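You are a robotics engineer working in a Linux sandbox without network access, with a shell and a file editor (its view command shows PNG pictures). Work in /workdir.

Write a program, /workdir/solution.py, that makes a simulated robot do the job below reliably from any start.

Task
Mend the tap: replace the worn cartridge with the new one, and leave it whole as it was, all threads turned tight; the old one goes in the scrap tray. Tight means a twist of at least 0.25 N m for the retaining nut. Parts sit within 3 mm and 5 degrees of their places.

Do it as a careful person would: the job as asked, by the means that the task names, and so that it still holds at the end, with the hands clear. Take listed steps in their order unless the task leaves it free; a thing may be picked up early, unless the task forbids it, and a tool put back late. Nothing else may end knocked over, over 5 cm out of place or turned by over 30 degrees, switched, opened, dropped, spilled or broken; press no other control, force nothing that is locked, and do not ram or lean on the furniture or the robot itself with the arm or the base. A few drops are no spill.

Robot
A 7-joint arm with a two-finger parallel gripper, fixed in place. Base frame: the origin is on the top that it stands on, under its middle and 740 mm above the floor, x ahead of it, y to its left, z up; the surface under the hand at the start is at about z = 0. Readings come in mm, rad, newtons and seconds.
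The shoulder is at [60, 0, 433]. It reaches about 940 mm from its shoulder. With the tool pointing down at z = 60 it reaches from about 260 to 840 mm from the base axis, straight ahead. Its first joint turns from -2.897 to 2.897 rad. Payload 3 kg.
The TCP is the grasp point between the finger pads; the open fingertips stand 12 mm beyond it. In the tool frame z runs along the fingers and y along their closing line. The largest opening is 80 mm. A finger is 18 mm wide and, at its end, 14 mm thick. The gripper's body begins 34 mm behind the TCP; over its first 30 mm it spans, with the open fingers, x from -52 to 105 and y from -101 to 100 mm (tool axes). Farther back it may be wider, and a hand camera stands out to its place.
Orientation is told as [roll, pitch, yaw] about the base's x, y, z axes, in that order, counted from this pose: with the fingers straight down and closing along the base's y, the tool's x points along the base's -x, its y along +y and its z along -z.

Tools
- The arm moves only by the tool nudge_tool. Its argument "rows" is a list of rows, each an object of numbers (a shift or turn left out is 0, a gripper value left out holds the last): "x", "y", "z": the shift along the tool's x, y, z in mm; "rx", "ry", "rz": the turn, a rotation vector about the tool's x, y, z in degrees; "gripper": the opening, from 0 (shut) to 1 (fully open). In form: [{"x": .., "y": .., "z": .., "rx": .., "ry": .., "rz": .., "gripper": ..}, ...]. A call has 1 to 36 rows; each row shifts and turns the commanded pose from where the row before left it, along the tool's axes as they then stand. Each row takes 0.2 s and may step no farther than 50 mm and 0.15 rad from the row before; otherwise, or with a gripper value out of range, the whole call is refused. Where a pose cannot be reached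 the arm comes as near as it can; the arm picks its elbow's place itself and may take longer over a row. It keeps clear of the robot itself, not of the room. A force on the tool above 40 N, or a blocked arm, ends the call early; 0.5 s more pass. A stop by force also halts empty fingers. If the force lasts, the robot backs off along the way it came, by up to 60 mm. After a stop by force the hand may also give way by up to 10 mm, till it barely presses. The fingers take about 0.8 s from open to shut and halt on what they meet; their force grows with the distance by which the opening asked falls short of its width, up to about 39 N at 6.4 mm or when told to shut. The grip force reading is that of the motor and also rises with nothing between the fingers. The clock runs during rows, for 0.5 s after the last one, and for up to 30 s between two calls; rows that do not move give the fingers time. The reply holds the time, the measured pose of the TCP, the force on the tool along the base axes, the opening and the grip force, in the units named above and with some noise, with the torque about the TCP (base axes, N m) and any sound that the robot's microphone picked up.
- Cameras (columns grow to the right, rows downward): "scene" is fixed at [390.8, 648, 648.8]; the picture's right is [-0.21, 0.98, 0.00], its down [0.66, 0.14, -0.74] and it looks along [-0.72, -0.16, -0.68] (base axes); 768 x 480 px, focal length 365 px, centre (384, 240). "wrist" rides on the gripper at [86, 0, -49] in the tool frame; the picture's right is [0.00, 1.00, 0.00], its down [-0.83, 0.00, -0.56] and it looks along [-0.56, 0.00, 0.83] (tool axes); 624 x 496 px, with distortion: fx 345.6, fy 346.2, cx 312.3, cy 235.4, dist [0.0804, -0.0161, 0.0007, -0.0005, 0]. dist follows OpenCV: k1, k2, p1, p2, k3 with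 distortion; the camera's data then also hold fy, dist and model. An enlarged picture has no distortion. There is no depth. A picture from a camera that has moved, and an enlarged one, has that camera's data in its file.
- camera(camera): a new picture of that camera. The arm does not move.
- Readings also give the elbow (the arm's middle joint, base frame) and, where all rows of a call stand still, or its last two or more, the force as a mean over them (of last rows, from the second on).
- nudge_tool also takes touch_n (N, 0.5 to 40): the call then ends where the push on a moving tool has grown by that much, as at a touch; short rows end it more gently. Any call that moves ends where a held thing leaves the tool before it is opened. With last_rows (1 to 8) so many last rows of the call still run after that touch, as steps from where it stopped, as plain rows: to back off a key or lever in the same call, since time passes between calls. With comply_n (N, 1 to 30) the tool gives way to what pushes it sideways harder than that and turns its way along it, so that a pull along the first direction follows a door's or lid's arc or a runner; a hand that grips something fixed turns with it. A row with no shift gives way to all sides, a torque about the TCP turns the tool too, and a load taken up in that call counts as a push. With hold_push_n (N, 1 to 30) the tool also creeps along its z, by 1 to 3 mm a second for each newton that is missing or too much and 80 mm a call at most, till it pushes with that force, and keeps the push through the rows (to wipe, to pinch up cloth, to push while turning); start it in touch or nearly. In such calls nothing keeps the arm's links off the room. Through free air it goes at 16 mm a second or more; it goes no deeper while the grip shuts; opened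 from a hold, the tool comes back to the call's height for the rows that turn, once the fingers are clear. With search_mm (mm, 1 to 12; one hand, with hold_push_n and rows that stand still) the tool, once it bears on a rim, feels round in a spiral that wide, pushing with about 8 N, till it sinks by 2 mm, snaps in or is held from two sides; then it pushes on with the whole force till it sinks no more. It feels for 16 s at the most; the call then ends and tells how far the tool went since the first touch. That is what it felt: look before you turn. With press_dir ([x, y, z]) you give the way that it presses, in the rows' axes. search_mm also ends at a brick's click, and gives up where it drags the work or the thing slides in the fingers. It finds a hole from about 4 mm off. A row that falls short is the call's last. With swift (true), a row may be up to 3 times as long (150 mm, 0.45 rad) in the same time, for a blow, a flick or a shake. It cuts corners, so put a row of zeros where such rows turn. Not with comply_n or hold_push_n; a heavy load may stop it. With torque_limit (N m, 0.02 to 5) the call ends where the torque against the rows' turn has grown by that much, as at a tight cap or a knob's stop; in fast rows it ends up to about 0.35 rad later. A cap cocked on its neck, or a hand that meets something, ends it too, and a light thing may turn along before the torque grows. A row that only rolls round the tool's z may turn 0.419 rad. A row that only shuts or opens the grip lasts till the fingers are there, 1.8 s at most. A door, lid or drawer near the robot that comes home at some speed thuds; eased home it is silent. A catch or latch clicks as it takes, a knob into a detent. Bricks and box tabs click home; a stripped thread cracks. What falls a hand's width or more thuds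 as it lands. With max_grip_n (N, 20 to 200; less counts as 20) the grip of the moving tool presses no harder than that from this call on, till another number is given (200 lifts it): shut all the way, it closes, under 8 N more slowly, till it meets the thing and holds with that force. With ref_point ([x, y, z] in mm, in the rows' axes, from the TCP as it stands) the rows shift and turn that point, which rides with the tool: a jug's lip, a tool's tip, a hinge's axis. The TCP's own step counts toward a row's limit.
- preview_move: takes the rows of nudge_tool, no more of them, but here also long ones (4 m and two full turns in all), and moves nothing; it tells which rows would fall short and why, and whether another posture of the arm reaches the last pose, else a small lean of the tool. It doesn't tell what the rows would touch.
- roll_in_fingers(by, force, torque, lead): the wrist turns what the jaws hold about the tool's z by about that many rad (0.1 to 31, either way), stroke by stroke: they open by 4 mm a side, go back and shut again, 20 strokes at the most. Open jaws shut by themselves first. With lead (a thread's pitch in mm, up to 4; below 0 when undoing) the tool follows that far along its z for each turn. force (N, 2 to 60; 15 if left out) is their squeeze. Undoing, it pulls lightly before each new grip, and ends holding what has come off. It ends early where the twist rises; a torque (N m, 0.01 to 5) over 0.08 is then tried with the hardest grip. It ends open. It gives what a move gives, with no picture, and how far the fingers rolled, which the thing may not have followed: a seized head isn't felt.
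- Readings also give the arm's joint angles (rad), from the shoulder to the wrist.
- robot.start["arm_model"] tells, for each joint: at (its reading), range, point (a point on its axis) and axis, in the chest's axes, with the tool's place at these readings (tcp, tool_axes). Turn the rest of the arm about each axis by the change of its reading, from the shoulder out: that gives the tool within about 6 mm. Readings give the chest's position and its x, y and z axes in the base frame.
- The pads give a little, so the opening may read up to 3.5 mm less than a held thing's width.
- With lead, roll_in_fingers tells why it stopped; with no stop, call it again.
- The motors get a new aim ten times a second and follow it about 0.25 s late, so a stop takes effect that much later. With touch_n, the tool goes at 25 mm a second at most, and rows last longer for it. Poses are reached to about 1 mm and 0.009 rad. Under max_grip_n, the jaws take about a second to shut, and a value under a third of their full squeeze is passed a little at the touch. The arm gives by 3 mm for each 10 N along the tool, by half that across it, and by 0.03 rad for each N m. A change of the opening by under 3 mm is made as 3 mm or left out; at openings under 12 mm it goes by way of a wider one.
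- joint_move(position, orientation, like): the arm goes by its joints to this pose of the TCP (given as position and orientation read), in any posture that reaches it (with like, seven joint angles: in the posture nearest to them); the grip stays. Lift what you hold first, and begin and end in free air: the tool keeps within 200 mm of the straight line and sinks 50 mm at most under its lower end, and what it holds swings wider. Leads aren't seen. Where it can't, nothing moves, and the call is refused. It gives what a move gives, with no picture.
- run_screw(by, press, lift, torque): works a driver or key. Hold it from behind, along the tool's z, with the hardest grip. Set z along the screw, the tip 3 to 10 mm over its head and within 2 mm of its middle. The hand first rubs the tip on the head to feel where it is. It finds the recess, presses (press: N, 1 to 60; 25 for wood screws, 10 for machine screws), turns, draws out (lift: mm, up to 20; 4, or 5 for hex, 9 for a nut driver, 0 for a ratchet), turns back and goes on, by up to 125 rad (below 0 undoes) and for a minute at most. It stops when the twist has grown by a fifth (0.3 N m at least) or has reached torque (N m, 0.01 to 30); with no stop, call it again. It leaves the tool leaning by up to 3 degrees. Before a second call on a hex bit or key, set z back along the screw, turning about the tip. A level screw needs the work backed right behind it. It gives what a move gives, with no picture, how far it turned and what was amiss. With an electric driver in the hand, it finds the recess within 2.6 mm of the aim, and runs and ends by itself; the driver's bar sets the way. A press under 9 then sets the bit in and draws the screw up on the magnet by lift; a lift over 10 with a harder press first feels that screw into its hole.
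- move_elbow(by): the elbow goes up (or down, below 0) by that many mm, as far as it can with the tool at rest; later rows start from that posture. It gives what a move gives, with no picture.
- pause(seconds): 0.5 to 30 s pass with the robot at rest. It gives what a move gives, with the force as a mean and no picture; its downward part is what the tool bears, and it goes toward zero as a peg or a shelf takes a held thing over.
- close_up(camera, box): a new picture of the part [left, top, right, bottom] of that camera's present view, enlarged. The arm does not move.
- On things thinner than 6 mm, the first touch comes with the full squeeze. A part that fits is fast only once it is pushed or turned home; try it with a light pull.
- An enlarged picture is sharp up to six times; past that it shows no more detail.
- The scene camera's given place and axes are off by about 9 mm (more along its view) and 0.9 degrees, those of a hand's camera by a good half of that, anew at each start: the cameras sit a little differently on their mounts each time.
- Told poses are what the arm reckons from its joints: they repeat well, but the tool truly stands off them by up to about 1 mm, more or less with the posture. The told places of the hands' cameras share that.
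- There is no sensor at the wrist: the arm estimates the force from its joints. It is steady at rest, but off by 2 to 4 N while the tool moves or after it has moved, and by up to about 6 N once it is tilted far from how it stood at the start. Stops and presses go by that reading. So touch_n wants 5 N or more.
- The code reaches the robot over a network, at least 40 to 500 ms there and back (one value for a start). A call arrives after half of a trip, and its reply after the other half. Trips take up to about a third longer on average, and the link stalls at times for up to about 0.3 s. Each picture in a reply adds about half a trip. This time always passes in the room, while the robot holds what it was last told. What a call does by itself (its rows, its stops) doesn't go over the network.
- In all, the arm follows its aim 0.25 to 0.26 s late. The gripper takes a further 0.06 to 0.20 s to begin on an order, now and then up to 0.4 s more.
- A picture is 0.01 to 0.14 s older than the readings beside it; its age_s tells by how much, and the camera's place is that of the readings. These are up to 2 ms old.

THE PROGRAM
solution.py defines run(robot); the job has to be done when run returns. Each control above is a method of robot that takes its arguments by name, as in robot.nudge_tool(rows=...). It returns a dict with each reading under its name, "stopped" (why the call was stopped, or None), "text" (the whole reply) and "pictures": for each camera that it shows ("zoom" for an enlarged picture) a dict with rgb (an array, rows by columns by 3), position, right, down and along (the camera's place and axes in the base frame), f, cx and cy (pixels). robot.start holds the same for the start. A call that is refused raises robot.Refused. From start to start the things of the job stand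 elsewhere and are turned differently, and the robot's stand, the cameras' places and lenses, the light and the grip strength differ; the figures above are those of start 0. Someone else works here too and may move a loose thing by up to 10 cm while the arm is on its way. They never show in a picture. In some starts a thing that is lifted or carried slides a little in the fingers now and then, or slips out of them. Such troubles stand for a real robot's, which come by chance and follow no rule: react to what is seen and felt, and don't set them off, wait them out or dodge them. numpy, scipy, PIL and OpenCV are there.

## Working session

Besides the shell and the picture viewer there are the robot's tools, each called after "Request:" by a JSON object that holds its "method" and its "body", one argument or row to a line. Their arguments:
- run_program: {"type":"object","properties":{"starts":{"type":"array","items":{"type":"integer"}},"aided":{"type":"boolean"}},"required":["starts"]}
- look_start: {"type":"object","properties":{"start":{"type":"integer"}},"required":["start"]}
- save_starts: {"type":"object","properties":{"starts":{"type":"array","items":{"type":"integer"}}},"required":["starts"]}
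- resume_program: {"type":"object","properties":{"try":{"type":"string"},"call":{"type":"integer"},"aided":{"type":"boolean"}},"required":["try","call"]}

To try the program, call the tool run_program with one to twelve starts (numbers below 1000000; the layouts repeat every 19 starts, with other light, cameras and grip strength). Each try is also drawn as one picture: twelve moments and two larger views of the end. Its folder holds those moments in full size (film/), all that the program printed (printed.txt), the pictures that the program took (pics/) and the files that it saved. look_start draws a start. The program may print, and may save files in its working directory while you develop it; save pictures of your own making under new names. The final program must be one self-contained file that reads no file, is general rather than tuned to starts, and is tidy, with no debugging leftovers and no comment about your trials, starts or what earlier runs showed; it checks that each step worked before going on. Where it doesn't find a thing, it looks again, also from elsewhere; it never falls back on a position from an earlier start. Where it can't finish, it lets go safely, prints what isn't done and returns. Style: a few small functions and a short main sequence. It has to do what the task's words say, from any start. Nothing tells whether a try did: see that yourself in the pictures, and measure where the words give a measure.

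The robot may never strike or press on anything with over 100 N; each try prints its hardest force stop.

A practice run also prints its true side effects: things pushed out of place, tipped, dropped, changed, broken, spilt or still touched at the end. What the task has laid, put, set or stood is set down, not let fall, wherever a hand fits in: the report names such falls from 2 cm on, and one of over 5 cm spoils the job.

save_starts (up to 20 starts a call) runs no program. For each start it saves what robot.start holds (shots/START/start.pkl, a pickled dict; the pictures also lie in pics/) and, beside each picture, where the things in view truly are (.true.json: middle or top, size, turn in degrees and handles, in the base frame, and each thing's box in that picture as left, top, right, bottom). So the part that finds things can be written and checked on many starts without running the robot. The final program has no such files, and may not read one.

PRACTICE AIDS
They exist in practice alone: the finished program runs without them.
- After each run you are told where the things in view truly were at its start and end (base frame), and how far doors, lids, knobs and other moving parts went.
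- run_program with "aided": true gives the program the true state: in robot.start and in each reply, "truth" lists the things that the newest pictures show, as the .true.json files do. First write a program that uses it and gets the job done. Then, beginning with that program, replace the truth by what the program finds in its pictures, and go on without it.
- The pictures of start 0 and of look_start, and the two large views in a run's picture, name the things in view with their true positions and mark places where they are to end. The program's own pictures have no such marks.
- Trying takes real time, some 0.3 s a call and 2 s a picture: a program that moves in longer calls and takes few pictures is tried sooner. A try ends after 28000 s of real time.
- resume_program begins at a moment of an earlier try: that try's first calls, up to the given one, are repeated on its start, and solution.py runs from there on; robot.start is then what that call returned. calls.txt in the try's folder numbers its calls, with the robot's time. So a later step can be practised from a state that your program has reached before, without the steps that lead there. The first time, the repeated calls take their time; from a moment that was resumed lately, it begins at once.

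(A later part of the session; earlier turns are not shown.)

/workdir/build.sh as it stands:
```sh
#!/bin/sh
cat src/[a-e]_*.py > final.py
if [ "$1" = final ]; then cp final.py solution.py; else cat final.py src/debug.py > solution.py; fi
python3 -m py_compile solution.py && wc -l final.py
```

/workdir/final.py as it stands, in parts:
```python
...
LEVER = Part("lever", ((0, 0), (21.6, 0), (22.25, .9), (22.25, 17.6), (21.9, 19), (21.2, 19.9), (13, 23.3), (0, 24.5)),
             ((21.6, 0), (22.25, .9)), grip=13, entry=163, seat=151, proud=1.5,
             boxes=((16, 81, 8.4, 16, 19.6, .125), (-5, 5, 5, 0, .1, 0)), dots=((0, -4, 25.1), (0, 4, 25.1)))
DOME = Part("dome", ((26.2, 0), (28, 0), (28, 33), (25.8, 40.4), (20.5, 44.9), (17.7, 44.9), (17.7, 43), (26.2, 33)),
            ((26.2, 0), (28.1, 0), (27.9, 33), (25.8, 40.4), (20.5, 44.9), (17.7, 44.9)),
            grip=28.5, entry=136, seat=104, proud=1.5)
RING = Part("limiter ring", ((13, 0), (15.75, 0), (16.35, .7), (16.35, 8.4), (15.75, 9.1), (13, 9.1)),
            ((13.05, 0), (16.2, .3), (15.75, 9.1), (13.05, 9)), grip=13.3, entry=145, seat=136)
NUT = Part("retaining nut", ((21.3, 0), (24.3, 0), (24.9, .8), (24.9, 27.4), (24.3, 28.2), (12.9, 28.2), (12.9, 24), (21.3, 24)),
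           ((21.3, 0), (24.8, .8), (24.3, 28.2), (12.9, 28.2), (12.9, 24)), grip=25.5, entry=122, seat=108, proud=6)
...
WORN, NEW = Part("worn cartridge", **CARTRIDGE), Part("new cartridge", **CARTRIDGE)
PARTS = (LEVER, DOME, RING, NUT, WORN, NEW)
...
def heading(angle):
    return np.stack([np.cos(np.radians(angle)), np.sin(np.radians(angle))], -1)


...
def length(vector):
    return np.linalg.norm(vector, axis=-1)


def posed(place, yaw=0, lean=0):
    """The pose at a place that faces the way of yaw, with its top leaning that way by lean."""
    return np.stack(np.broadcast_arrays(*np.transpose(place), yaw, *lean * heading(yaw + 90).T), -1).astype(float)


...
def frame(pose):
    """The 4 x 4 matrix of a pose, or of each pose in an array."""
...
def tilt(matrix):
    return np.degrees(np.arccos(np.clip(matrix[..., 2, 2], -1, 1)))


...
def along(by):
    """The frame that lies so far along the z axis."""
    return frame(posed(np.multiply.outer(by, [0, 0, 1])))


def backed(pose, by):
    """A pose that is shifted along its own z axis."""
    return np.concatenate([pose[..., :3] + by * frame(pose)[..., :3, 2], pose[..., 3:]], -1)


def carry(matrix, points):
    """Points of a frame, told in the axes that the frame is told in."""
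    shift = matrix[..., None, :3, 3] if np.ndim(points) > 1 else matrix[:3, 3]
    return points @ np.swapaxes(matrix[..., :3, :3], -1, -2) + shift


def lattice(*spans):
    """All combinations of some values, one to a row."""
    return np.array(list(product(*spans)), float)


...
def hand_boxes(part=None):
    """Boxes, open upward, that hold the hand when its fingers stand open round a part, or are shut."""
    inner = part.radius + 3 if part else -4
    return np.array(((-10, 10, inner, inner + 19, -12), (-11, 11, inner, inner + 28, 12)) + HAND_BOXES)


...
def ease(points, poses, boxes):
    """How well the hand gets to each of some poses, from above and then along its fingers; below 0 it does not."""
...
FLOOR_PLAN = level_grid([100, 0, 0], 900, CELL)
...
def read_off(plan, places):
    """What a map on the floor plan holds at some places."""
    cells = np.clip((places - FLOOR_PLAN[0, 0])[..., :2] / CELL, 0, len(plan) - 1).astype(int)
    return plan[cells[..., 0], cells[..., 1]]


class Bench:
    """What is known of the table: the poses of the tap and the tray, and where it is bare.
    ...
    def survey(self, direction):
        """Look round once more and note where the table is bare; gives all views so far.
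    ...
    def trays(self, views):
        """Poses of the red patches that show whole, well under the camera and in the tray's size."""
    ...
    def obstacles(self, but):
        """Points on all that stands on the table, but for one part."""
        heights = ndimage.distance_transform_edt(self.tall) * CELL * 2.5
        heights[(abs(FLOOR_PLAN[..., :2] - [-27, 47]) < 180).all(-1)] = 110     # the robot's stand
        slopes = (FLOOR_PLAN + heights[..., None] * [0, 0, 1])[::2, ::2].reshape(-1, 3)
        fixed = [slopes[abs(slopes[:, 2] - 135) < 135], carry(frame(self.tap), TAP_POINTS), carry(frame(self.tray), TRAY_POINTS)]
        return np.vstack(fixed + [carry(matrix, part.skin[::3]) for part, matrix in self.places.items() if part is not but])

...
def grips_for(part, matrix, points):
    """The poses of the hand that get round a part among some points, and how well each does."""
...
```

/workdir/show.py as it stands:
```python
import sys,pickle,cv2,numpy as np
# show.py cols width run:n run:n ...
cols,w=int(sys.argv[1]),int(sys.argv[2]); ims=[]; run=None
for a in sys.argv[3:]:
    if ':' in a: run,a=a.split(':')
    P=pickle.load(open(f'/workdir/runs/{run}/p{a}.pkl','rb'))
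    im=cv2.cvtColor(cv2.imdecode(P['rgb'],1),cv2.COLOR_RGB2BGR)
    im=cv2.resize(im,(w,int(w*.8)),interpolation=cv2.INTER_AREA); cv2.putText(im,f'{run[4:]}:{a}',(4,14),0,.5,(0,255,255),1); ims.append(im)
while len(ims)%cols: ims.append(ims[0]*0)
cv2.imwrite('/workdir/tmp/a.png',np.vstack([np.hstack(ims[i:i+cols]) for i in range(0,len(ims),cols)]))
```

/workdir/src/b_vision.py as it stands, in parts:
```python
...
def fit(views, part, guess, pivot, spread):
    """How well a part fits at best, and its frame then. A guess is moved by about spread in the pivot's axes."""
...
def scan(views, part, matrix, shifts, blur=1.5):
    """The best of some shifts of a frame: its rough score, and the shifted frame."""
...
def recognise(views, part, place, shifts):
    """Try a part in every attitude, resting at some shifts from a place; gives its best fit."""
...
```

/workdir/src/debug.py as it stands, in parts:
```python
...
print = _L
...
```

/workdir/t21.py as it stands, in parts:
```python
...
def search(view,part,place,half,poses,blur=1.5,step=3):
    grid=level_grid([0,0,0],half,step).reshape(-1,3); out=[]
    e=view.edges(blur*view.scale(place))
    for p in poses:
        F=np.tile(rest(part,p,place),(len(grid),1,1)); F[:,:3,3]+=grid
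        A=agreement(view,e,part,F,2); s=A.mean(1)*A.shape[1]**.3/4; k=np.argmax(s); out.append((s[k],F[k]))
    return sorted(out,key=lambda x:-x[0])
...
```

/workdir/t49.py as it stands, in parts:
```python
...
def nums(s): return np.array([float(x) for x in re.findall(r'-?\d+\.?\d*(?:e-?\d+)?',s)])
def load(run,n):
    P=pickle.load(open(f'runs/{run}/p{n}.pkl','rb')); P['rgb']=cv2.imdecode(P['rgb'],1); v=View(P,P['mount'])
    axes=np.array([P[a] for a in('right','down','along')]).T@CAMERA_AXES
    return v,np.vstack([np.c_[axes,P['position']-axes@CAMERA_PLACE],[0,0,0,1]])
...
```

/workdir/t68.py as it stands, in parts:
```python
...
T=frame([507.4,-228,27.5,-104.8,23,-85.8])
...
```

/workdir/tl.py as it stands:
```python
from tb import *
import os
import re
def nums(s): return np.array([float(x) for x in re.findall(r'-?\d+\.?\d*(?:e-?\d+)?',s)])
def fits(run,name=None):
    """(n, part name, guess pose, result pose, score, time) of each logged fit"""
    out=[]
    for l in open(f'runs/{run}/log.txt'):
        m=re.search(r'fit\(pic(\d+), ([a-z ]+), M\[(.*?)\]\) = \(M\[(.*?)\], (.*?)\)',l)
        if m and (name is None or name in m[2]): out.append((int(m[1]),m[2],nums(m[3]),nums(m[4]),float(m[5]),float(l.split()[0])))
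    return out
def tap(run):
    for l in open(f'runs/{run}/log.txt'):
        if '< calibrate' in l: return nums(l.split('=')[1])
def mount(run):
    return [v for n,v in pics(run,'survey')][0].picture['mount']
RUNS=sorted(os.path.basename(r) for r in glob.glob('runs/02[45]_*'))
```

```bash
cd /workdir; cat t24.py | head -50; grep -c examine runs/0[345]*/log.txt 2>/dev/null | grep -v ":0" | wc -l
```

```text
from tl import *
import sys
from multiprocessing import Pool
cv2.setNumThreads(1)
D=[d for d in pickle.load(open('tmp/drops.pkl','rb')) if 'near' in d and 't' in d]
def job(i):
    d=D[i]; part=BYNAME[[k for k in PARTS if d['part'][:4] in k][0]]
    vs=[pic(d['run'],n) for n in (d['near']+d['zoom'])[:3]]; c=np.array(d['t']['centre']); t0=time.time()
    c0=c[:2]+np.random.default_rng(i).uniform(-15,15,2); h=39 if part is LEVER else 30
    s,M=recognise(vs,part,np.r_[c0,0],lattice(range(-h,h+1,3),range(-h,h+1,3),(1,9,31)))
    lo,hi=part.skin.min(0),part.skin.max(0); mid=carry(M,(lo+hi)/2)
    ok=np.linalg.norm(mid-c)<4 and (abs(tilt(M)-d['t']['tilt'])<6 or part is RING)
    dy=wrap(bearing(M[:2,0])+90-d['t']['yaw']) if part.keyed and d['t']['tilt']==0 else 0
    return '%d %s t%d %s %.1f d%.1f z%.1f dy%.0f %.0fs'%(i,part.name[:4],d['t']['tilt'],'' if ok else 'BAD',s,np.linalg.norm(mid-c),carry(M,part.skin)[:,2].min(),dy,time.time()-t0)
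if __name__=='__main__':
    I=[int(a) for a in sys.argv[1:]] or range(len(D))
    with Pool(2) as p: out=p.map(job,I,1)
    for i in range(0,len(out),5): print(' | '.join(out[i:i+5]))
119
```

```bash
cd /workdir; export OMP_NUM_THREADS=1; ./build.sh >/dev/null; cat > t69.py <<'E'
from t49 import *
import glob
NAMES={p.name:p for p in PARTS}
out=[]
for f in sorted(glob.glob('runs/0[345]*/log.txt')):
    run=f.split('/')[1]
    if int(run[:3])<35: continue
    for line in open(f):
        m=re.search(r'recognise\(\(pic(\d+), pic(\d+), pic(\d+)\), ([a-z ]+), (\[.*?\])\) = \(([-\d.]+), M(\[.*?\])',line)
        if not m: continue
        ns=[int(m[i]) for i in (1,2,3)]; part=NAMES[m[4]]; place=nums(m[5]); T=None
        for n in ns[::-1]+[k-1 for k in ns]:
            try: P=pickle.load(open(f'runs/{run}/p{n}.pkl','rb'))
            except FileNotFoundError: continue
            for t in P['truth'] or []:
                nm=t['name']
                if 'centre' in t and (part.name.split()[-1] in nm) and (('new' in nm)==(part is NEW) or 'cartridge' not in nm): T=T or t
        if T is None: continue
        c=np.array(T['centre'])
        if abs(c-place)[:2].max()<(36 if part is LEVER else 28) and c[2]<80:
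            M=frame(nums(m[7])); lo,hi=part.skin.min(0),part.skin.max(0); d=length(carry(M,(lo+hi)/2)-c)
            out.append(dict(run=run,ns=ns,part=part.name,place=place,t=T,score=float(m[6]),d=d,tilt=tilt(M)))
pickle.dump(out,open('tmp/rec.pkl','wb'))
print(len(out))
for i,o in enumerate(out):
    sure=2.3-.3*NAMES[o['part']].keyed
    if o['score']<sure or o['d']>5: print(i,o['run'],o['ns'],o['part'],o['t']['centre'],o['t']['tilt'],round(o['score'],2),round(o['d'],1),round(o['tilt']))
E
python3 t69.py
```

```text
272
72 037_start14 [834, 837, 840] lever [457.0, 114.0, 18.0] 90 1.78 32.5 67
73 037_start14 [899, 902, 905] lever [457.0, 114.0, 18.0] 90 1.19 55.3 67
74 037_start14 [1007, 1010, 1013] lever [457.0, 114.0, 18.0] 90 1.79 58.5 64
75 037_start14 [1024, 1027, 1030] lever [457.0, 114.0, 18.0] 90 1.33 31.5 66
76 037_start14 [1099, 1102, 1105] lever [457.0, 114.0, 18.0] 90 1.17 56.6 67
77 037_start15 [122, 126, 129] dome [419.0, 555.0, 28.0] 90 0.92 6.3 105
206 050_start258 [70, 73, 76] lever [472.0, 245.0, 15.0] 0 1.15 36.7 115
210 050_start260 [70, 73, 77] lever [522.0, 425.0, 21.0] 2 1.8 28.7 110
239 050_start263 [467, 470, 473] dome [486.0, -232.0, 28.0] 90 0.98 4.1 96
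240 050_start263 [499, 502, 505] dome [486.0, -232.0, 28.0] 90 1.08 8.0 59
241 050_start264 [86, 89, 92] lever [180.0, 526.0, 24.0] 10 1.29 61.6 75
```

```bash
cd /workdir; export OMP_NUM_THREADS=1; cat > t70.py <<'E'
from t49 import *
import time,sys
from multiprocessing import Pool
cv2.setNumThreads(1)
NAMES={p.name:p for p in PARTS}
D=pickle.load(open('tmp/rec.pkl','rb'))
H=eval(sys.argv[1])
def job(i):
    o=D[i]; part=NAMES[o['part']]; vs=[load(o['run'],n)[0] for n in o['ns']]; h=39 if part is LEVER else 30; t0=time.time()
    s,M=recognise(vs,part,o['place'],lattice(range(-h,h+1,3),range(-h,h+1,3),H))
    lo,hi=part.skin.min(0),part.skin.max(0); d=length(carry(M,(lo+hi)/2)-o['t']['centre'])
    return '%d %s t%d old %.1f d%.0f new %.1f d%.0f %.0fs'%(i,part.name[:4],o['t']['tilt'],o['score'],o['d'],s,d,time.time()-t0)
if __name__=='__main__':
    I=[int(a) for a in sys.argv[2:]] or range(len(D))
    with Pool(2) as p: out=p.map(job,I,1)
    for i in range(0,len(out),3): print(' | '.join(out[i:i+3]))
E
python3 t70.py "(-1.5,3,9,29)" 72 73 74 75 76 77 206 210 239 240 241; python3 show.py 3 420 037_start14:834 837 840 050_start258:70 73 76 050_start260:70 73 77 050_start264:86 89 92
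```

```text
72 leve t90 old 1.8 d33 new 1.5 d19 22s | 73 leve t90 old 1.2 d55 new 1.2 d55 20s | 74 leve t90 old 1.8 d58 new 1.8 d54 16s
75 leve t90 old 1.3 d31 new 1.5 d32 17s | 76 leve t90 old 1.2 d57 new 1.2 d55 15s | 77 dome t90 old 0.9 d6 new 2.3 d1 16s
206 leve t0 old 1.1 d37 new 1.0 d39 16s | 210 leve t2 old 1.8 d29 new 1.8 d35 17s | 239 dome t90 old 1.0 d4 new 1.0 d4 16s
240 dome t90 old 1.1 d8 new 1.1 d8 17s | 241 leve t10 old 1.3 d62 new 1.3 d61 15s
```

View /workdir/tmp/a.png

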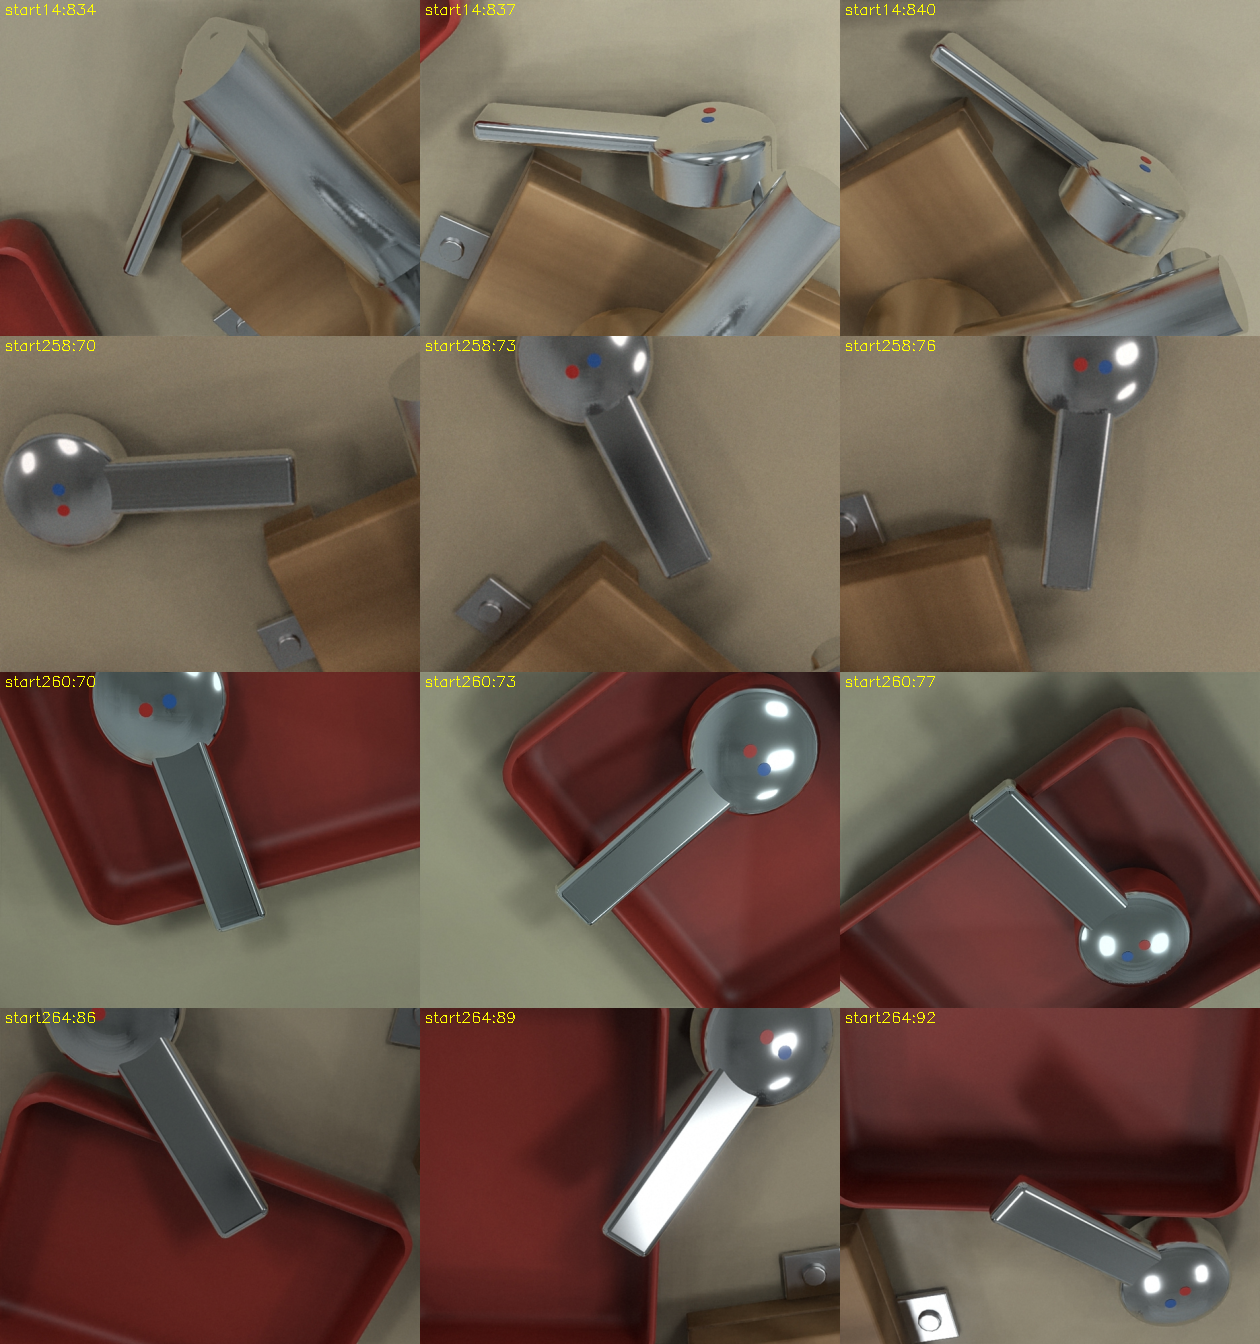

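```bash
cd /workdir; export OMP_NUM_THREADS=1; cat > t71.py <<'E'
from t49 import *
D=pickle.load(open('tmp/rec.pkl','rb'))
span=range(-30,31,3)
for i,H in product((77,239,240),((1,9,31),(-1.5,3,9,29))):
    o=D[i]; views=[load(o['run'],n)[0] for n in o['ns']]; part=DOME; place=o['place']
    body, rough, guesses = replace(part, boxes=(), dots=()), [], []
    for matrix in frame(posed([0, 0, 0], 137.5 * np.arange(251), np.degrees(np.arccos(np.linspace(1, -1, 251))))):
        matrix[:3, 3] = place - np.r_[matrix[:2, 2] * part.height / 2, (part.body @ matrix[2, :3]).min()]
        rough.append(scan(views, body, matrix, lattice(span,span,H)))
    res=[]
    for s, matrix in sorted(rough, key=itemgetter(0), reverse=True):
        if len(guesses) < 16 and all((abs(matrix - other)[:3, 2:] > [.3, 8]).any() for other in guesses):
            guesses.append(matrix)
            r=fit(views, part, matrix, matrix @ along(part.height / 2), [3, 3, 3, 6 * part.keyed, 9, 9])
            res.append('%.0f>%.1f'%(s,r[0]))
    print(i,H,*res)
E
python3 t71.py
```

```text
77 (1, 9, 31) 14>0.9 12>0.9 12>0.3 11>0.9 11>0.5 11>0.4 11>0.7 10>0.7 10>2.3 10>0.5 10>0.7 10>0.5 10>0.9 10>0.5 10>0.7 10>0.6
77 (-1.5, 3, 9, 29) 14>0.8 12>0.5 12>2.3 11>0.9 11>0.9 11>0.7 11>1.0 11>0.4 11>0.5 11>0.7 11>0.5 11>0.9 10>0.6 10>0.9 10>0.5 10>0.6
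239 (1, 9, 31) 14>1.0 13>0.7 12>0.8 12>0.9 12>0.5 12>2.5 12>0.9 12>0.8 12>0.7 11>0.7 11>0.7 11>0.5 11>0.7 11>0.7 11>0.8 11>0.5
239 (-1.5, 3, 9, 29) 14>1.0 13>0.8 13>0.9 13>0.8 12>0.8 12>0.9 12>0.6 12>0.8 12>2.5 11>0.6 11>0.7 11>0.6 11>0.8 11>0.7 11>0.8 11>0.5
240 (1, 9, 31) 13>0.8 13>0.8 12>0.7 12>0.7 12>1.1 12>0.7 12>0.8 11>0.6 11>0.6 11>2.7 11>0.7 11>0.5 11>0.6 10>0.5 10>0.5 10>0.7
240 (-1.5, 3, 9, 29) 13>0.8 13>0.8 13>0.9 13>0.8 12>0.7 12>1.1 12>2.7 12>0.6 12>0.6 12>0.7 12>0.8 11>0.6 11>0.7 11>0.5 11>0.5 11>0.6
```

```bash
cd /workdir; export OMP_NUM_THREADS=1; grep -E "recognise|Trying|choose_|< fit|INJECT|ring \[" runs/050_start260/log.txt | cut -c1-200 | awk '$1>900' | head -60
```

```text
 902.1     < recognise((pic487, pic490, pic493), limiter ring, [475. 285.   0.]) = (0.96, M[484.05 256.97  15.34 110.14 -79.83 -29.3 ]) cpu 11
 922.3     < recognise((pic496, pic499, pic503), limiter ring, [335.5  245.49   0.  ]) = (1.46, M[ 335.93  248.75  138.59 -116.8    12.41   -1.75]) cpu 9
 942.1     < recognise((pic507, pic510, pic514), limiter ring, [379.3 201.6   0. ]) = (1.44, M[360.32 225.11  49.55  41.59 -59.93  67.47]) cpu 7
 958.3     < recognise((pic518, pic521, pic524), limiter ring, [397.5  245.43   0.  ]) = (1.43, M[398.9  250.74  20.82 -44.91  78.84  79.03]) cpu 8
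 979.7     < recognise((pic527, pic530, pic534), limiter ring, [379.39 289.29   0.  ]) = (1.86, M[ 407.46  284.76   16.21 -135.15   63.5   -64.21]) cpu 8
1004.8     < recognise((pic537, pic540, pic543), limiter ring, [335.56 307.49   0.  ]) = (1.18, M[302.4  293.13  17.23 -44.01  47.28  47.23]) cpu 7
1032.6     < recognise((pic547, pic551, pic554), limiter ring, [291.71 289.38   0.  ]) = (2.06, M[272.96 263.7   25.74 134.63 -69.1  -69.09]) cpu 7
1046.9     < recognise((pic557, pic560, pic563), limiter ring, [273.5  245.55   0.  ]) = (1.58, M[280.28 262.35  18.45 135.72 -76.48 -76.08]) cpu 7
1063.4     < recognise((pic566, pic569, pic572), limiter ring, [291.61 201.69   0.  ]) = (1.63, M[ 294.53  200.43   20.34 -134.7    61.44  -61.27]) cpu 8
1080.4     < recognise((pic575, pic578, pic581), limiter ring, [335.44 183.49   0.  ]) = (1.78, M[ 364.16  219.91   51.79 -129.7    83.96  -69.89]) cpu 9
1102.1     < recognise((pic584, pic587, pic590), limiter ring, [542.83 362.8    0.  ]) = (2.28, M[ 510.28  338.69   47.96   82.43 -117.6    17.19]) cpu 9
1129.2     < recognise((pic594, pic597, pic600), limiter ring, [503.37 369.37   0.  ]) = (3.78, M[ 486.89  352.18   13.04  -23.27 -173.77   43.75]) cpu 9
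1129.2    < choose_grip(limiter ring) = None
1147.8       < recognise((pic603, pic606, pic609), dome, [490.41 240.36   0.  ]) = (3.89, M[489.45 240.57   0.31 -32.51   0.08   0.01]) cpu 12
1173.4       < recognise((pic612, pic615, pic618), worn cartridge, [530.83 401.71   0.  ]) = (3.18, M[ 530.05  402.05    4.89 -131.45    0.06    0.2 ]) cpu 17
1173.4    < choose_grip(limiter ring) = None
1173.4     < choose_drag(limiter ring) = ([486.38 350.29  24.92  75.     9.66  -2.59], [40.  0.  0.  0.  0.  0.])
1211.4   Trying again, as the limiter ring had to be drawn into the open.
1215.2      #632 pic | ring [525.0, 352.0, 9.0] y-107 t180 z4.0 | cartridge [529.0, 400.0, 41.0] y-41 t0 z4.0
1227.2     < recognise((pic633, pic636, pic640), limiter ring, [486.92 352.31   0.  ]) = (2.58, M[ 494.95  337.3    14.25 -102.28   67.52  -11.22]) cpu 10
1227.2    < choose_grip(limiter ring) = None
1247.3       < recognise((pic643, pic646, pic649), dome, [489.45 240.57   0.  ]) = (3.82, M[489.36 240.52   0.43 -32.5    0.02   0.07]) cpu 13
1273.2       < recognise((pic652, pic655, pic658), worn cartridge, [530.05 402.05   0.  ]) = (3.21, M[ 530.68  402.      4.88 -131.55    0.02    0.18]) cpu 18
1273.2    < choose_grip(limiter ring) = None
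1273.2   Trying again, as the hand cannot get at the limiter ring.
1310.0     < recognise((pic663, pic666, pic669), limiter ring, [494.95 337.3    0.  ]) = (3.82, M[ 525.65  353.15    4.48 -169.91    0.87   -0.7 ]) cpu 10
1310.0    < choose_grip(limiter ring) = [525.36 351.09  21.12  81.85   9.9   -1.42]
1328.0    < fit((pic674), limiter ring, M[525.65 353.15   4.    -8.15   0.     0.  ]) = (1.51, M[525.54 352.15   4.    -8.15   0.     0.  ])
1328.0   Trying again, as the limiter ring has been moved.
1345.8     < recognise((pic680, pic683, pic686), limiter ring, [525.65 353.15   0.  ]) = (3.93, M[ 525.49  352.91   12.97 -146.77 -170.88   52.47]) cpu 10
1345.8    < choose_grip(limiter ring) = [525.25 351.04  21.12  81.85   9.9   -1.42]
1364.2    < fit((pic691), limiter ring, M[525.54 353.1    4.    -8.15   0.     0.  ]) = (1.44, M[525.87 353.36   4.    -8.15   0.     0.  ])
1364.2   Trying again, as the limiter ring has been moved.
1382.7     < recognise((pic697, pic700, pic703), limiter ring, [525.54 353.1    0.  ]) = (3.91, M[525.64 353.08  13.13 -58.52 -95.27 152.56]) cpu 10
1382.7    < choose_grip(limiter ring) = [525.36 351.03  21.12  81.85   9.9   -1.42]
1400.6    < fit((pic708), limiter ring, M[525.66 353.09   4.    -8.15   0.     0.  ]) = (1.40, M[525.75 352.92   4.    -8.15   0.     0.  ])
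1400.6   Trying again, as the limiter ring has been moved.
1418.8     < recognise((pic714, pic717, pic720), limiter ring, [525.66 353.09   0.  ]) = (3.89, M[ 525.64  352.78   13.13 -102.71 -175.03   35.15]) cpu 10
1418.8    < choose_grip(limiter ring) = [525.39 350.95  21.12  81.85   9.9   -1.42]
1436.5    < fit((pic725), limiter ring, M[525.69 353.01   4.    -8.15   0.     0.  ]) = (1.46, M[525.91 353.26   4.    -8.15   0.     0.  ])
1436.5   Trying again, as the limiter ring has been moved.
1454.2     < recognise((pic731, pic734, pic737), limiter ring, [525.69 353.01   0.  ]) = (3.91, M[ 525.54  352.9    12.98 -100.67 -176.     32.1 ]) cpu 10
1454.2    < choose_grip(limiter ring) = [525.27 351.01  21.12  81.85   9.9   -1.42]
1472.1    < fit((pic743), limiter ring, M[525.57 353.07   4.    -8.15   0.     0.  ]) = (1.47, M[525.65 352.82   4.    -8.15   0.     0.  ])
1472.1   Trying again, as the limiter ring has been moved.
1490.7     < recognise((pic749, pic752, pic756), limiter ring, [525.57 353.07   0.  ]) = (3.95, M[ 525.54  352.92   12.76   34.78 -175.05   35.34]) cpu 9
1490.7    < choose_grip(limiter ring) = [525.29 351.08  21.12  81.85   9.9   -1.42]
1507.0    < fit((pic761), limiter ring, M[525.59 353.14   4.    -8.15   0.     0.  ]) = (1.53, M[525.24 352.47   4.    -8.15   0.     0.  ])
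1507.0   Trying again, as the limiter ring has been moved.
1524.7     < recognise((pic767, pic770, pic773), limiter ring, [525.59 353.14   0.  ]) = (3.90, M[ 525.52  352.89   13.55   11.54 -164.24   69.88]) cpu 11
1524.7    < choose_grip(limiter ring) = [525.32 351.05  21.12  81.85   9.9   -1.42]
```

```bash
cd /workdir; python3 show.py 3 480 050_start260:674 691 708 633 636 640
```

```text
(no output)
```

View /workdir/tmp/a.png

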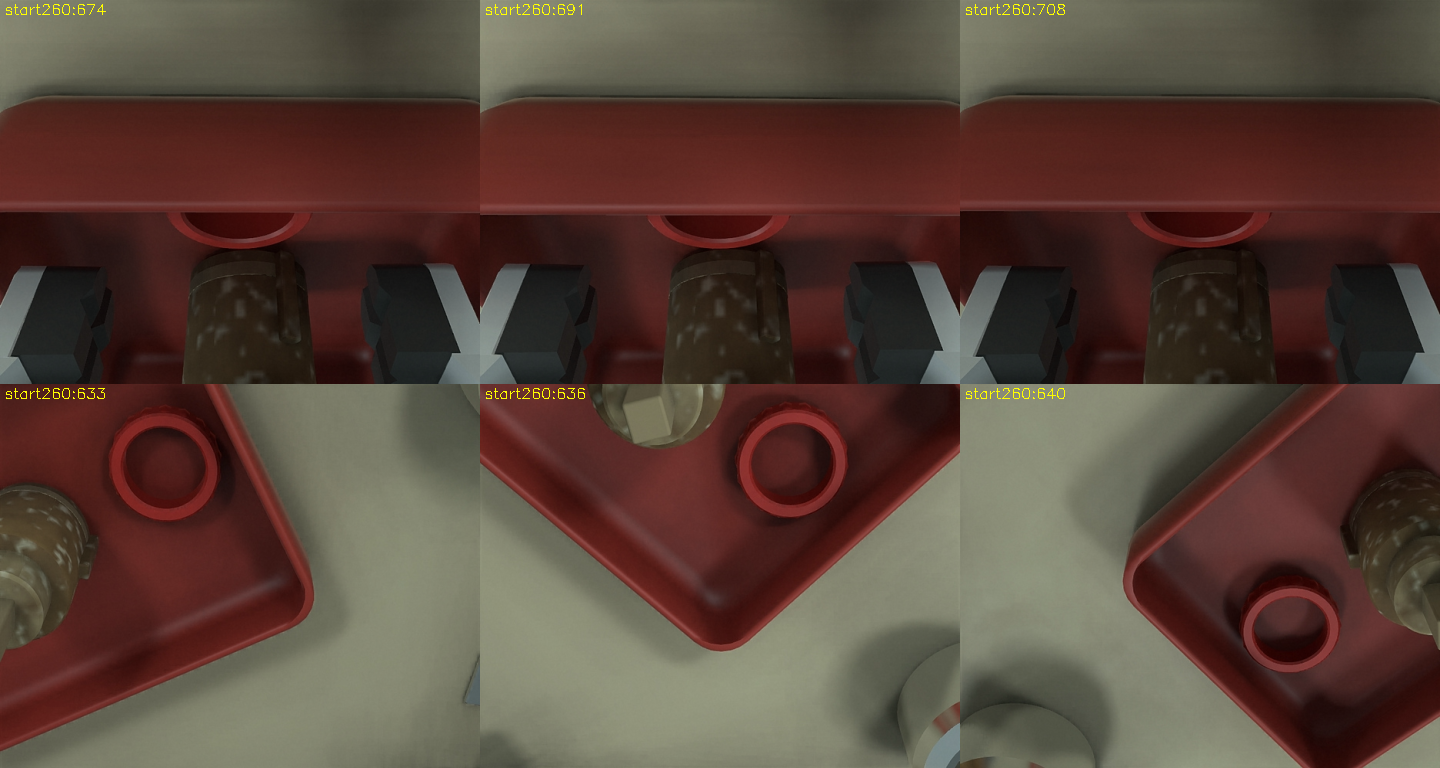

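```bash
cd /workdir; grep -E "recognise|Trying|choose_|INJECT|cartridge \[" runs/050_start268/log.txt | cut -c1-220 | tail -22; grep -E "calibrate =" runs/050_start268/log.txt
```

```text
 912.8     < recognise((pic471, pic475, pic479), new cartridge, [ 365.39 -337.29    0.  ]) = (2.63, M[ 365.53 -337.04   17.55   25.65   17.46   87.97]) cpu 13
 912.8    < choose_grip(new cartridge) = None
 939.3       < recognise((pic483, pic487, pic491), dome, [ 249.13 -375.42    0.  ]) = (3.73, M[ 249.1  -375.28    0.49 -170.01   -0.15    0.2 ]) cpu 10
 939.3    < choose_grip(new cartridge) = None
 939.3   Trying again, as the hand cannot get at the new cartridge.
 962.1     < recognise((pic496, pic500, pic504), new cartridge, [ 365.53 -337.04    0.  ]) = (2.66, M[ 365.44 -337.22   17.46   20.68   17.35   87.96]) cpu 15
 962.1    < choose_grip(new cartridge) = None
 991.0       < recognise((pic508, pic512, pic516), dome, [ 249.1  -375.28    0.  ]) = (3.78, M[ 249.15 -375.64    0.31 -117.51   -0.23    0.08]) cpu 10
 991.0    < choose_grip(new cartridge) = None
 991.0   Trying again, as the hand cannot get at the new cartridge.
1014.0     < recognise((pic521, pic525, pic529), new cartridge, [ 365.44 -337.22    0.  ]) = (2.62, M[ 365.6  -336.89   17.73   19.76   17.65   87.94]) cpu 15
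1014.0    < choose_grip(new cartridge) = None
1042.1       < recognise((pic533, pic537, pic541), dome, [ 249.15 -375.64    0.  ]) = (3.70, M[ 249.04 -375.65    0.48   52.51   -0.3     0.17]) cpu 11
1042.1    < choose_grip(new cartridge) = None
1042.1   Trying again, as the hand cannot get at the new cartridge.
1066.2     < recognise((pic546, pic550, pic554), new cartridge, [ 365.6  -336.89    0.  ]) = (2.74, M[ 365.28 -337.53   18.11   20.26   16.98   88.52]) cpu 17
1066.2    < choose_grip(new cartridge) = None
1096.4       < recognise((pic558, pic562, pic566), dome, [ 249.04 -375.65    0.  ]) = (3.66, M[ 249.07 -375.63    0.46    0.     -0.27    0.23]) cpu 12
1096.4    < choose_grip(new cartridge) = None
1096.4   Trying again, as the hand cannot get at the new cartridge.
1120.7     < recognise((pic571, pic575, pic579), new cartridge, [ 365.28 -337.53    0.  ]) = (2.65, M[ 365.33 -337.37   18.03   19.36   17.38   88.04]) cpu 16
1120.7    < choose_grip(new cartridge) = None
  25.7  < calibrate = [ 360.3 -263.9    0.   -90.2    0.    -0. ]
```

```bash
cd /workdir; python3 show.py 3 480 050_start268:571 575 579
```

```text
(no output)
```

View /workdir/tmp/a.png

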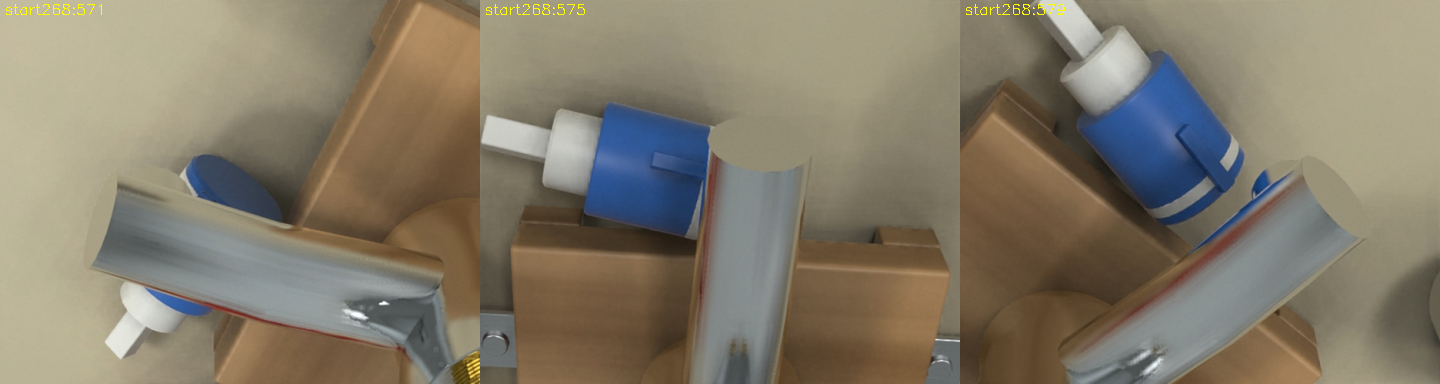

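```bash
cd /workdir; export OMP_NUM_THREADS=1; cat t28.py | head -60
```

```text
from t26 import *
from scipy.spatial import cKDTree
R=RUNS+sorted(os.path.basename(r) for r in glob.glob('runs/026*'))
def rest(part,kind,xy,yaw,rng):
    if kind=='up': M=frame(posed([0,0,0],yaw))
    elif kind=='down': M=frame(posed([0,0,0],yaw,176 if part is LEVER else 180))
    else:
        sg=rng.choice([-1,1]); roll=(90*sg-10*sg) if part is LEVER else rng.uniform(-120,120)+180
        M=frame(posed([0,0,0],yaw,90 if kind=='side' else 119))@frame(posed([0,0,0],roll))
    M[:3,3]=np.r_[xy-M[:2,2]*part.height/2,-carry(M,part.skin)[:,2].min()]
    return M
CASES=[(LEVER,'up'),(LEVER,'down'),(LEVER,'side'),(LEVER,'119'),(DOME,'up'),(DOME,'down'),(DOME,'side'),(RING,'up'),(NUT,'up'),(NUT,'down'),(NUT,'side'),(NEW,'up'),(NEW,'side'),(NEW,'side')]
def job(i):
    rng=np.random.default_rng(i); run=R[rng.integers(len(R))]; b=bench_of(run); part,kind=CASES[i%len(CASES)]
    for p in PARTS[:min(PARTS.index(part),4)]:
        b.hand.held=along(-p.grip)@frame(posed([0,0,0],180)); spot,yaw=choose_spot(b,p,b.free_spots(p)); b.places[p]=frame(posed(spot,yaw+180))
    if part is NEW: b.places.pop(WORN,None)
    P=b.obstacles(part); tree=cKDTree(P[:,:2])
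    while 1:
        xy=b.tap[:2]+rng.uniform(45,240)*heading(rng.uniform(0,360)); M=rest(part,kind,xy,rng.uniform(0,360),rng)
        loc=carry(np.linalg.inv(frame(b.tap)),np.r_[xy,0]); g=30 if abs(loc[0])<50 and abs(loc[1])<63 else 0
        if (abs(carry(np.linalg.inv(frame(b.tray)),np.r_[xy,0]))[:2]<[70,50]).all(): g=4
        if loc[0]>200 or reach_of(xy)<170 or (abs(xy-[-27,47])<180).all(): continue
        M[2,3]+=g; S=carry(M,part.skin); Q=P[P[:,2]>g+1]
        if cKDTree(Q[:,:2]).query(S[:,:2])[0].min()>4: break
    b.places[part]=M; out='%d %s %s %s d%d g%d r%d:'%(i,run[9:],part.name[-5:],kind,length(xy-b.tap[:2]),g,reach_of(xy)); t0=time.time()
    try:
        for k in range(9):
            b.tried.clear(); gr=choose_grip(b,part)
            if gr is None:
                p,w=choose_drag(b,part)
                if p is None: raise Trouble('no drag')
                M=b.places[part].copy(); u=w[:2]/length(w); ax=M[:2,2]
                if kind=='side' and part is not LEVER:
                    al=(w[:2]@ax)*ax; ac=w[:2]-al; k=min(1,32/max(length(ac),1e-3)); M[:2,3]+=k*(al+ac/2)
                else: M[:3,3]+=w[:3]
                out+=' drag L%d w%d/%d'%(tilt(frame(p)),bearing(w),length(w)); b.places[part]=M
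                loc=carry(np.linalg.inv(frame(b.tap))@M,[0,0,part.height/2])
                if g==30 and (abs(loc[0])>55 or abs(loc[1])>68): M[:2,3]+=25*u; M[2,3]-=30; g=0
                continue
            h=b.hand.held=np.linalg.inv(frame(gr))@b.places[part]
            out+=' grip L%d a%d'%(tilt(frame(gr)),tilt(h))
            if fits_for_tap(b,part,h): return 'OK '+out+' %.0fs'%(time.time()-t0)
            spot,yaw=choose_spot(b,part,b.free_spots(part)); M=frame(bringing(part,h,spot,yaw))@h; t=tilt(M); out+=' put t%d d%d'%(t,length(spot-b.tap[:3]))
            if t<45: M=frame(posed(spot,pose_of(M)[3]))
            elif t<135:
                M[:3,:3]=Rotation.from_rotvec(np.cross([0,0,1],M[:3,2])/np.sin(np.radians(t))*(90-t),degrees=True).as_matrix()@M[:3,:3]; M[2,3]-=carry(M,part.skin)[:,2].min()
            b.places[part]=M
        return 'LOOP '+out
    except Trouble as e: return 'FAIL '+out+' '+str(e)[:14]
if __name__=='__main__':
    from multiprocessing import Pool
    I=[int(a) for a in sys.argv[1:]] or range(140)
    with Pool(2) as p: print('\n'.join(p.map(job,I,1)))
```

```bash
cd /workdir; export OMP_NUM_THREADS=1; cat t26.py | head -40; grep -E "choose_spot|glance" runs/050_start268/log.txt | tail -3 | cut -c1-200;  grep -E "choose_spot" runs/050_start268/log.txt | cut -c1-200
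```

```text
from tl import *
import sys
class H:
    def can_reach(s,p): return True
def bench_of(run):
    b=Bench.__new__(Bench); b.hand=H(); b.tap=tap(run); b.surveys={}; b.bare=np.zeros(FLOOR_PLAN.shape[:2],bool); b.tried=[]
    vs=[v for n,v in pics(run,'survey')]
    for i in range(0,len(vs),4):
        sys.modules['tb'].look_round=lambda h,d: vs[i:i+4]; b.survey(i)
    b.trs=b.trays(vs); c=b.cartridges(vs); b.tray=b.trs[0] if b.trs else np.zeros(6); b.places={p:b.home(p) for p in PARTS}; b.places[NEW]=frame(posed([*c[0],0])); b.lost={NEW}; b.vs=vs
    return b
if __name__=='__main__':
  ims=[]
  for run in RUNS+sorted(os.path.basename(r) for r in glob.glob('runs/026*')):
    b=bench_of(run); T=[t for v in b.vs for t in v.picture['truth'] if 'tray' in t['name']][0]; c=T.get('top',T.get('centre'))
    one=[b.trays([v]) for v in b.vs]
    print(run[4:],len(b.trs),(b.tray[:2]-c[:2]).round(),round(wrap(2*(b.tray[3]-T['yaw']))/2),[((o[0][:2]-c[:2]).round().tolist(),round(wrap(2*(o[0][3]-T['yaw']))/2)) for o in one if o])
    if len(ims)<8:
        P=b.obstacles(None,b.tap+[*(-60*heading(b.tap[3])),0,0,0,0]); im=np.dstack([b.bare*np.uint8(90)]*3).copy()
        S,m=b.free_spots(NUT)
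        for p,k in zip(S,m): im[tuple(((p-FLOOR_PLAN[0,0])[:2]/CELL).astype(int))]=(255,np.clip((k-m.max()+15)*17,0,255),0)
        for p in P: im[tuple(((p-FLOOR_PLAN[0,0])[:2]/CELL).astype(int))]=(0,min(255,int(p[2]*1.5)),255)
        i,j=((b.tap[:2]-FLOOR_PLAN[0,0,:2])/CELL).astype(int); ims.append(cv2.resize(cv2.getRectSubPix(im,(160,160),(int(j),int(i))),None,fx=3,fy=3,interpolation=0))
  cv2.imwrite('tmp/a.png',np.vstack([np.hstack(ims[:4]),np.hstack(ims[4:])]))
1114.0     < glance() = False [ 529.35 -261.51    0.     66.8    -0.      0.  ]
1117.7     < glance() = True [ 528.99 -264.09    0.     66.37   -0.      0.  ]
1120.7     < glance() = True [ 528.81 -261.42    0.     66.04   -0.      0.  ]
  57.4    < choose_spot(lever, arr) = ([ 460. -120.    0.], _)
  86.2    < choose_spot(dome, arr) = ([ 250. -375.    0.], _)
 113.3    < choose_spot(limiter ring, arr) = ([535. -90.   0.], _) cpu 2
 165.4    < choose_spot(limiter ring, arr) = ([490. -60.   0.], _)
 273.2    < choose_spot(retaining nut, arr) = ([550. -90.   0.], _) cpu 2
 307.8    < choose_spot(worn cartridge, arr) = ([ 530.15 -260.9     4.  ], _)
 474.9     < choose_spot(new cartridge, arr) = ([ 460. -390.    0.], _)
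```

```bash
cd /workdir; export OMP_NUM_THREADS=1; cat > t72.py <<'E'
from t49 import *
import final,glob
class H:
    def can_reach(s,p): return True
def bench_of(run,tap):
    b=Bench.__new__(Bench); b.hand=H(); b.tap=np.array(tap); b.surveys={}; b.bare=np.zeros(FLOOR_PLAN.shape[:2],bool); b.tried=[]
    ns=sorted(int(f.split('/p')[-1][:-4]) for f in glob.glob(f'runs/{run}/p*.pkl') if f.split('/p')[-1][:-4].isdigit())[:40]
    vs=[load(run,n)[0] for n in ns if 'survey' in pickle.load(open(f'runs/{run}/p{n}.pkl','rb'))['stack']][:4]
    final.look_round=lambda h,d: vs; b.survey(0)
    b.tray=b.trays(vs)[0]; b.places={}; b.lost=set()
    return b
if __name__=='__main__':
    b=bench_of('050_start268',[360.3,-263.9,0,-90.2,0,0]); b.tray=np.array([528.8,-261.4,0,66,0,0])
    for p,xy in((LEVER,(460,-120)),(DOME,(250,-375)),(RING,(490,-60)),(NUT,(550,-90)),(WORN,(530,-261))): b.places[p]=frame(posed([*xy,0]))
    part=NEW; matrix=b.places[NEW]=frame([365.33,-337.37,18.03,19.36,17.38,88.04]); points=b.obstacles(part)
    skin, body = carry(matrix, part.skin), carry(matrix, part.body)
    top, points = np.r_[(body.min(0) + body.max(0))[:2] / 2, body[:, 2].max()], points[points[:, 2] > skin[:, 2].min() + 1.5]
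    print(top)
    for dx in (0,5,10,15,20):
      poses = backed(posed(top+[dx,0,0], *lattice(range(0, 360, 15), range(-30, 51, 10)).T), 12)
      e=ease(np.vstack([points, skin[skin[:, 2] > top[2] + 4]]), poses, hand_boxes()); print(dx,np.sort(e)[-6:].round(1),poses[e.argmax()].round())
    for far,angle in product((24,40,64,96),range(0,360,15)):
        way = np.linspace(12, far, 12)[:, None] * np.r_[heading(angle), 0, 0, 0, 0]
        f=KDTree(points[:, :2]).query(skin[:, :2] + way[:, None, :2])[0].min()
        if f>3: print(far,angle,round(f),read_off(b.edge, top + way[-1, :3]).round(),len(grips_for(part, frame(way[-3]) @ matrix, points)[0]))
E
python3 t72.py
```

```text
[ 391.01981766 -341.19499315   35.47105312]
0 [3.7 4.1 4.6 4.6 4.9 5.2] [ 398. -343.   45.  345.   10.   39.]
5 [3.9 4.1 4.1 5.9 5.9 6.5] [ 403. -348.   43.  315.   35.   35.]
10 [4.5 4.5 5.4 5.8 6.1 6.1] [ 408. -348.   43.  315.   35.   35.]
15 [4.6 4.6 4.9 5.2 6.8 7.9] [ 413. -348.   43.  315.   35.   35.]
20 [4.6 5.3 5.9 5.9 6.9 7.3] [ 418. -348.   43.  315.   35.   35.]
```

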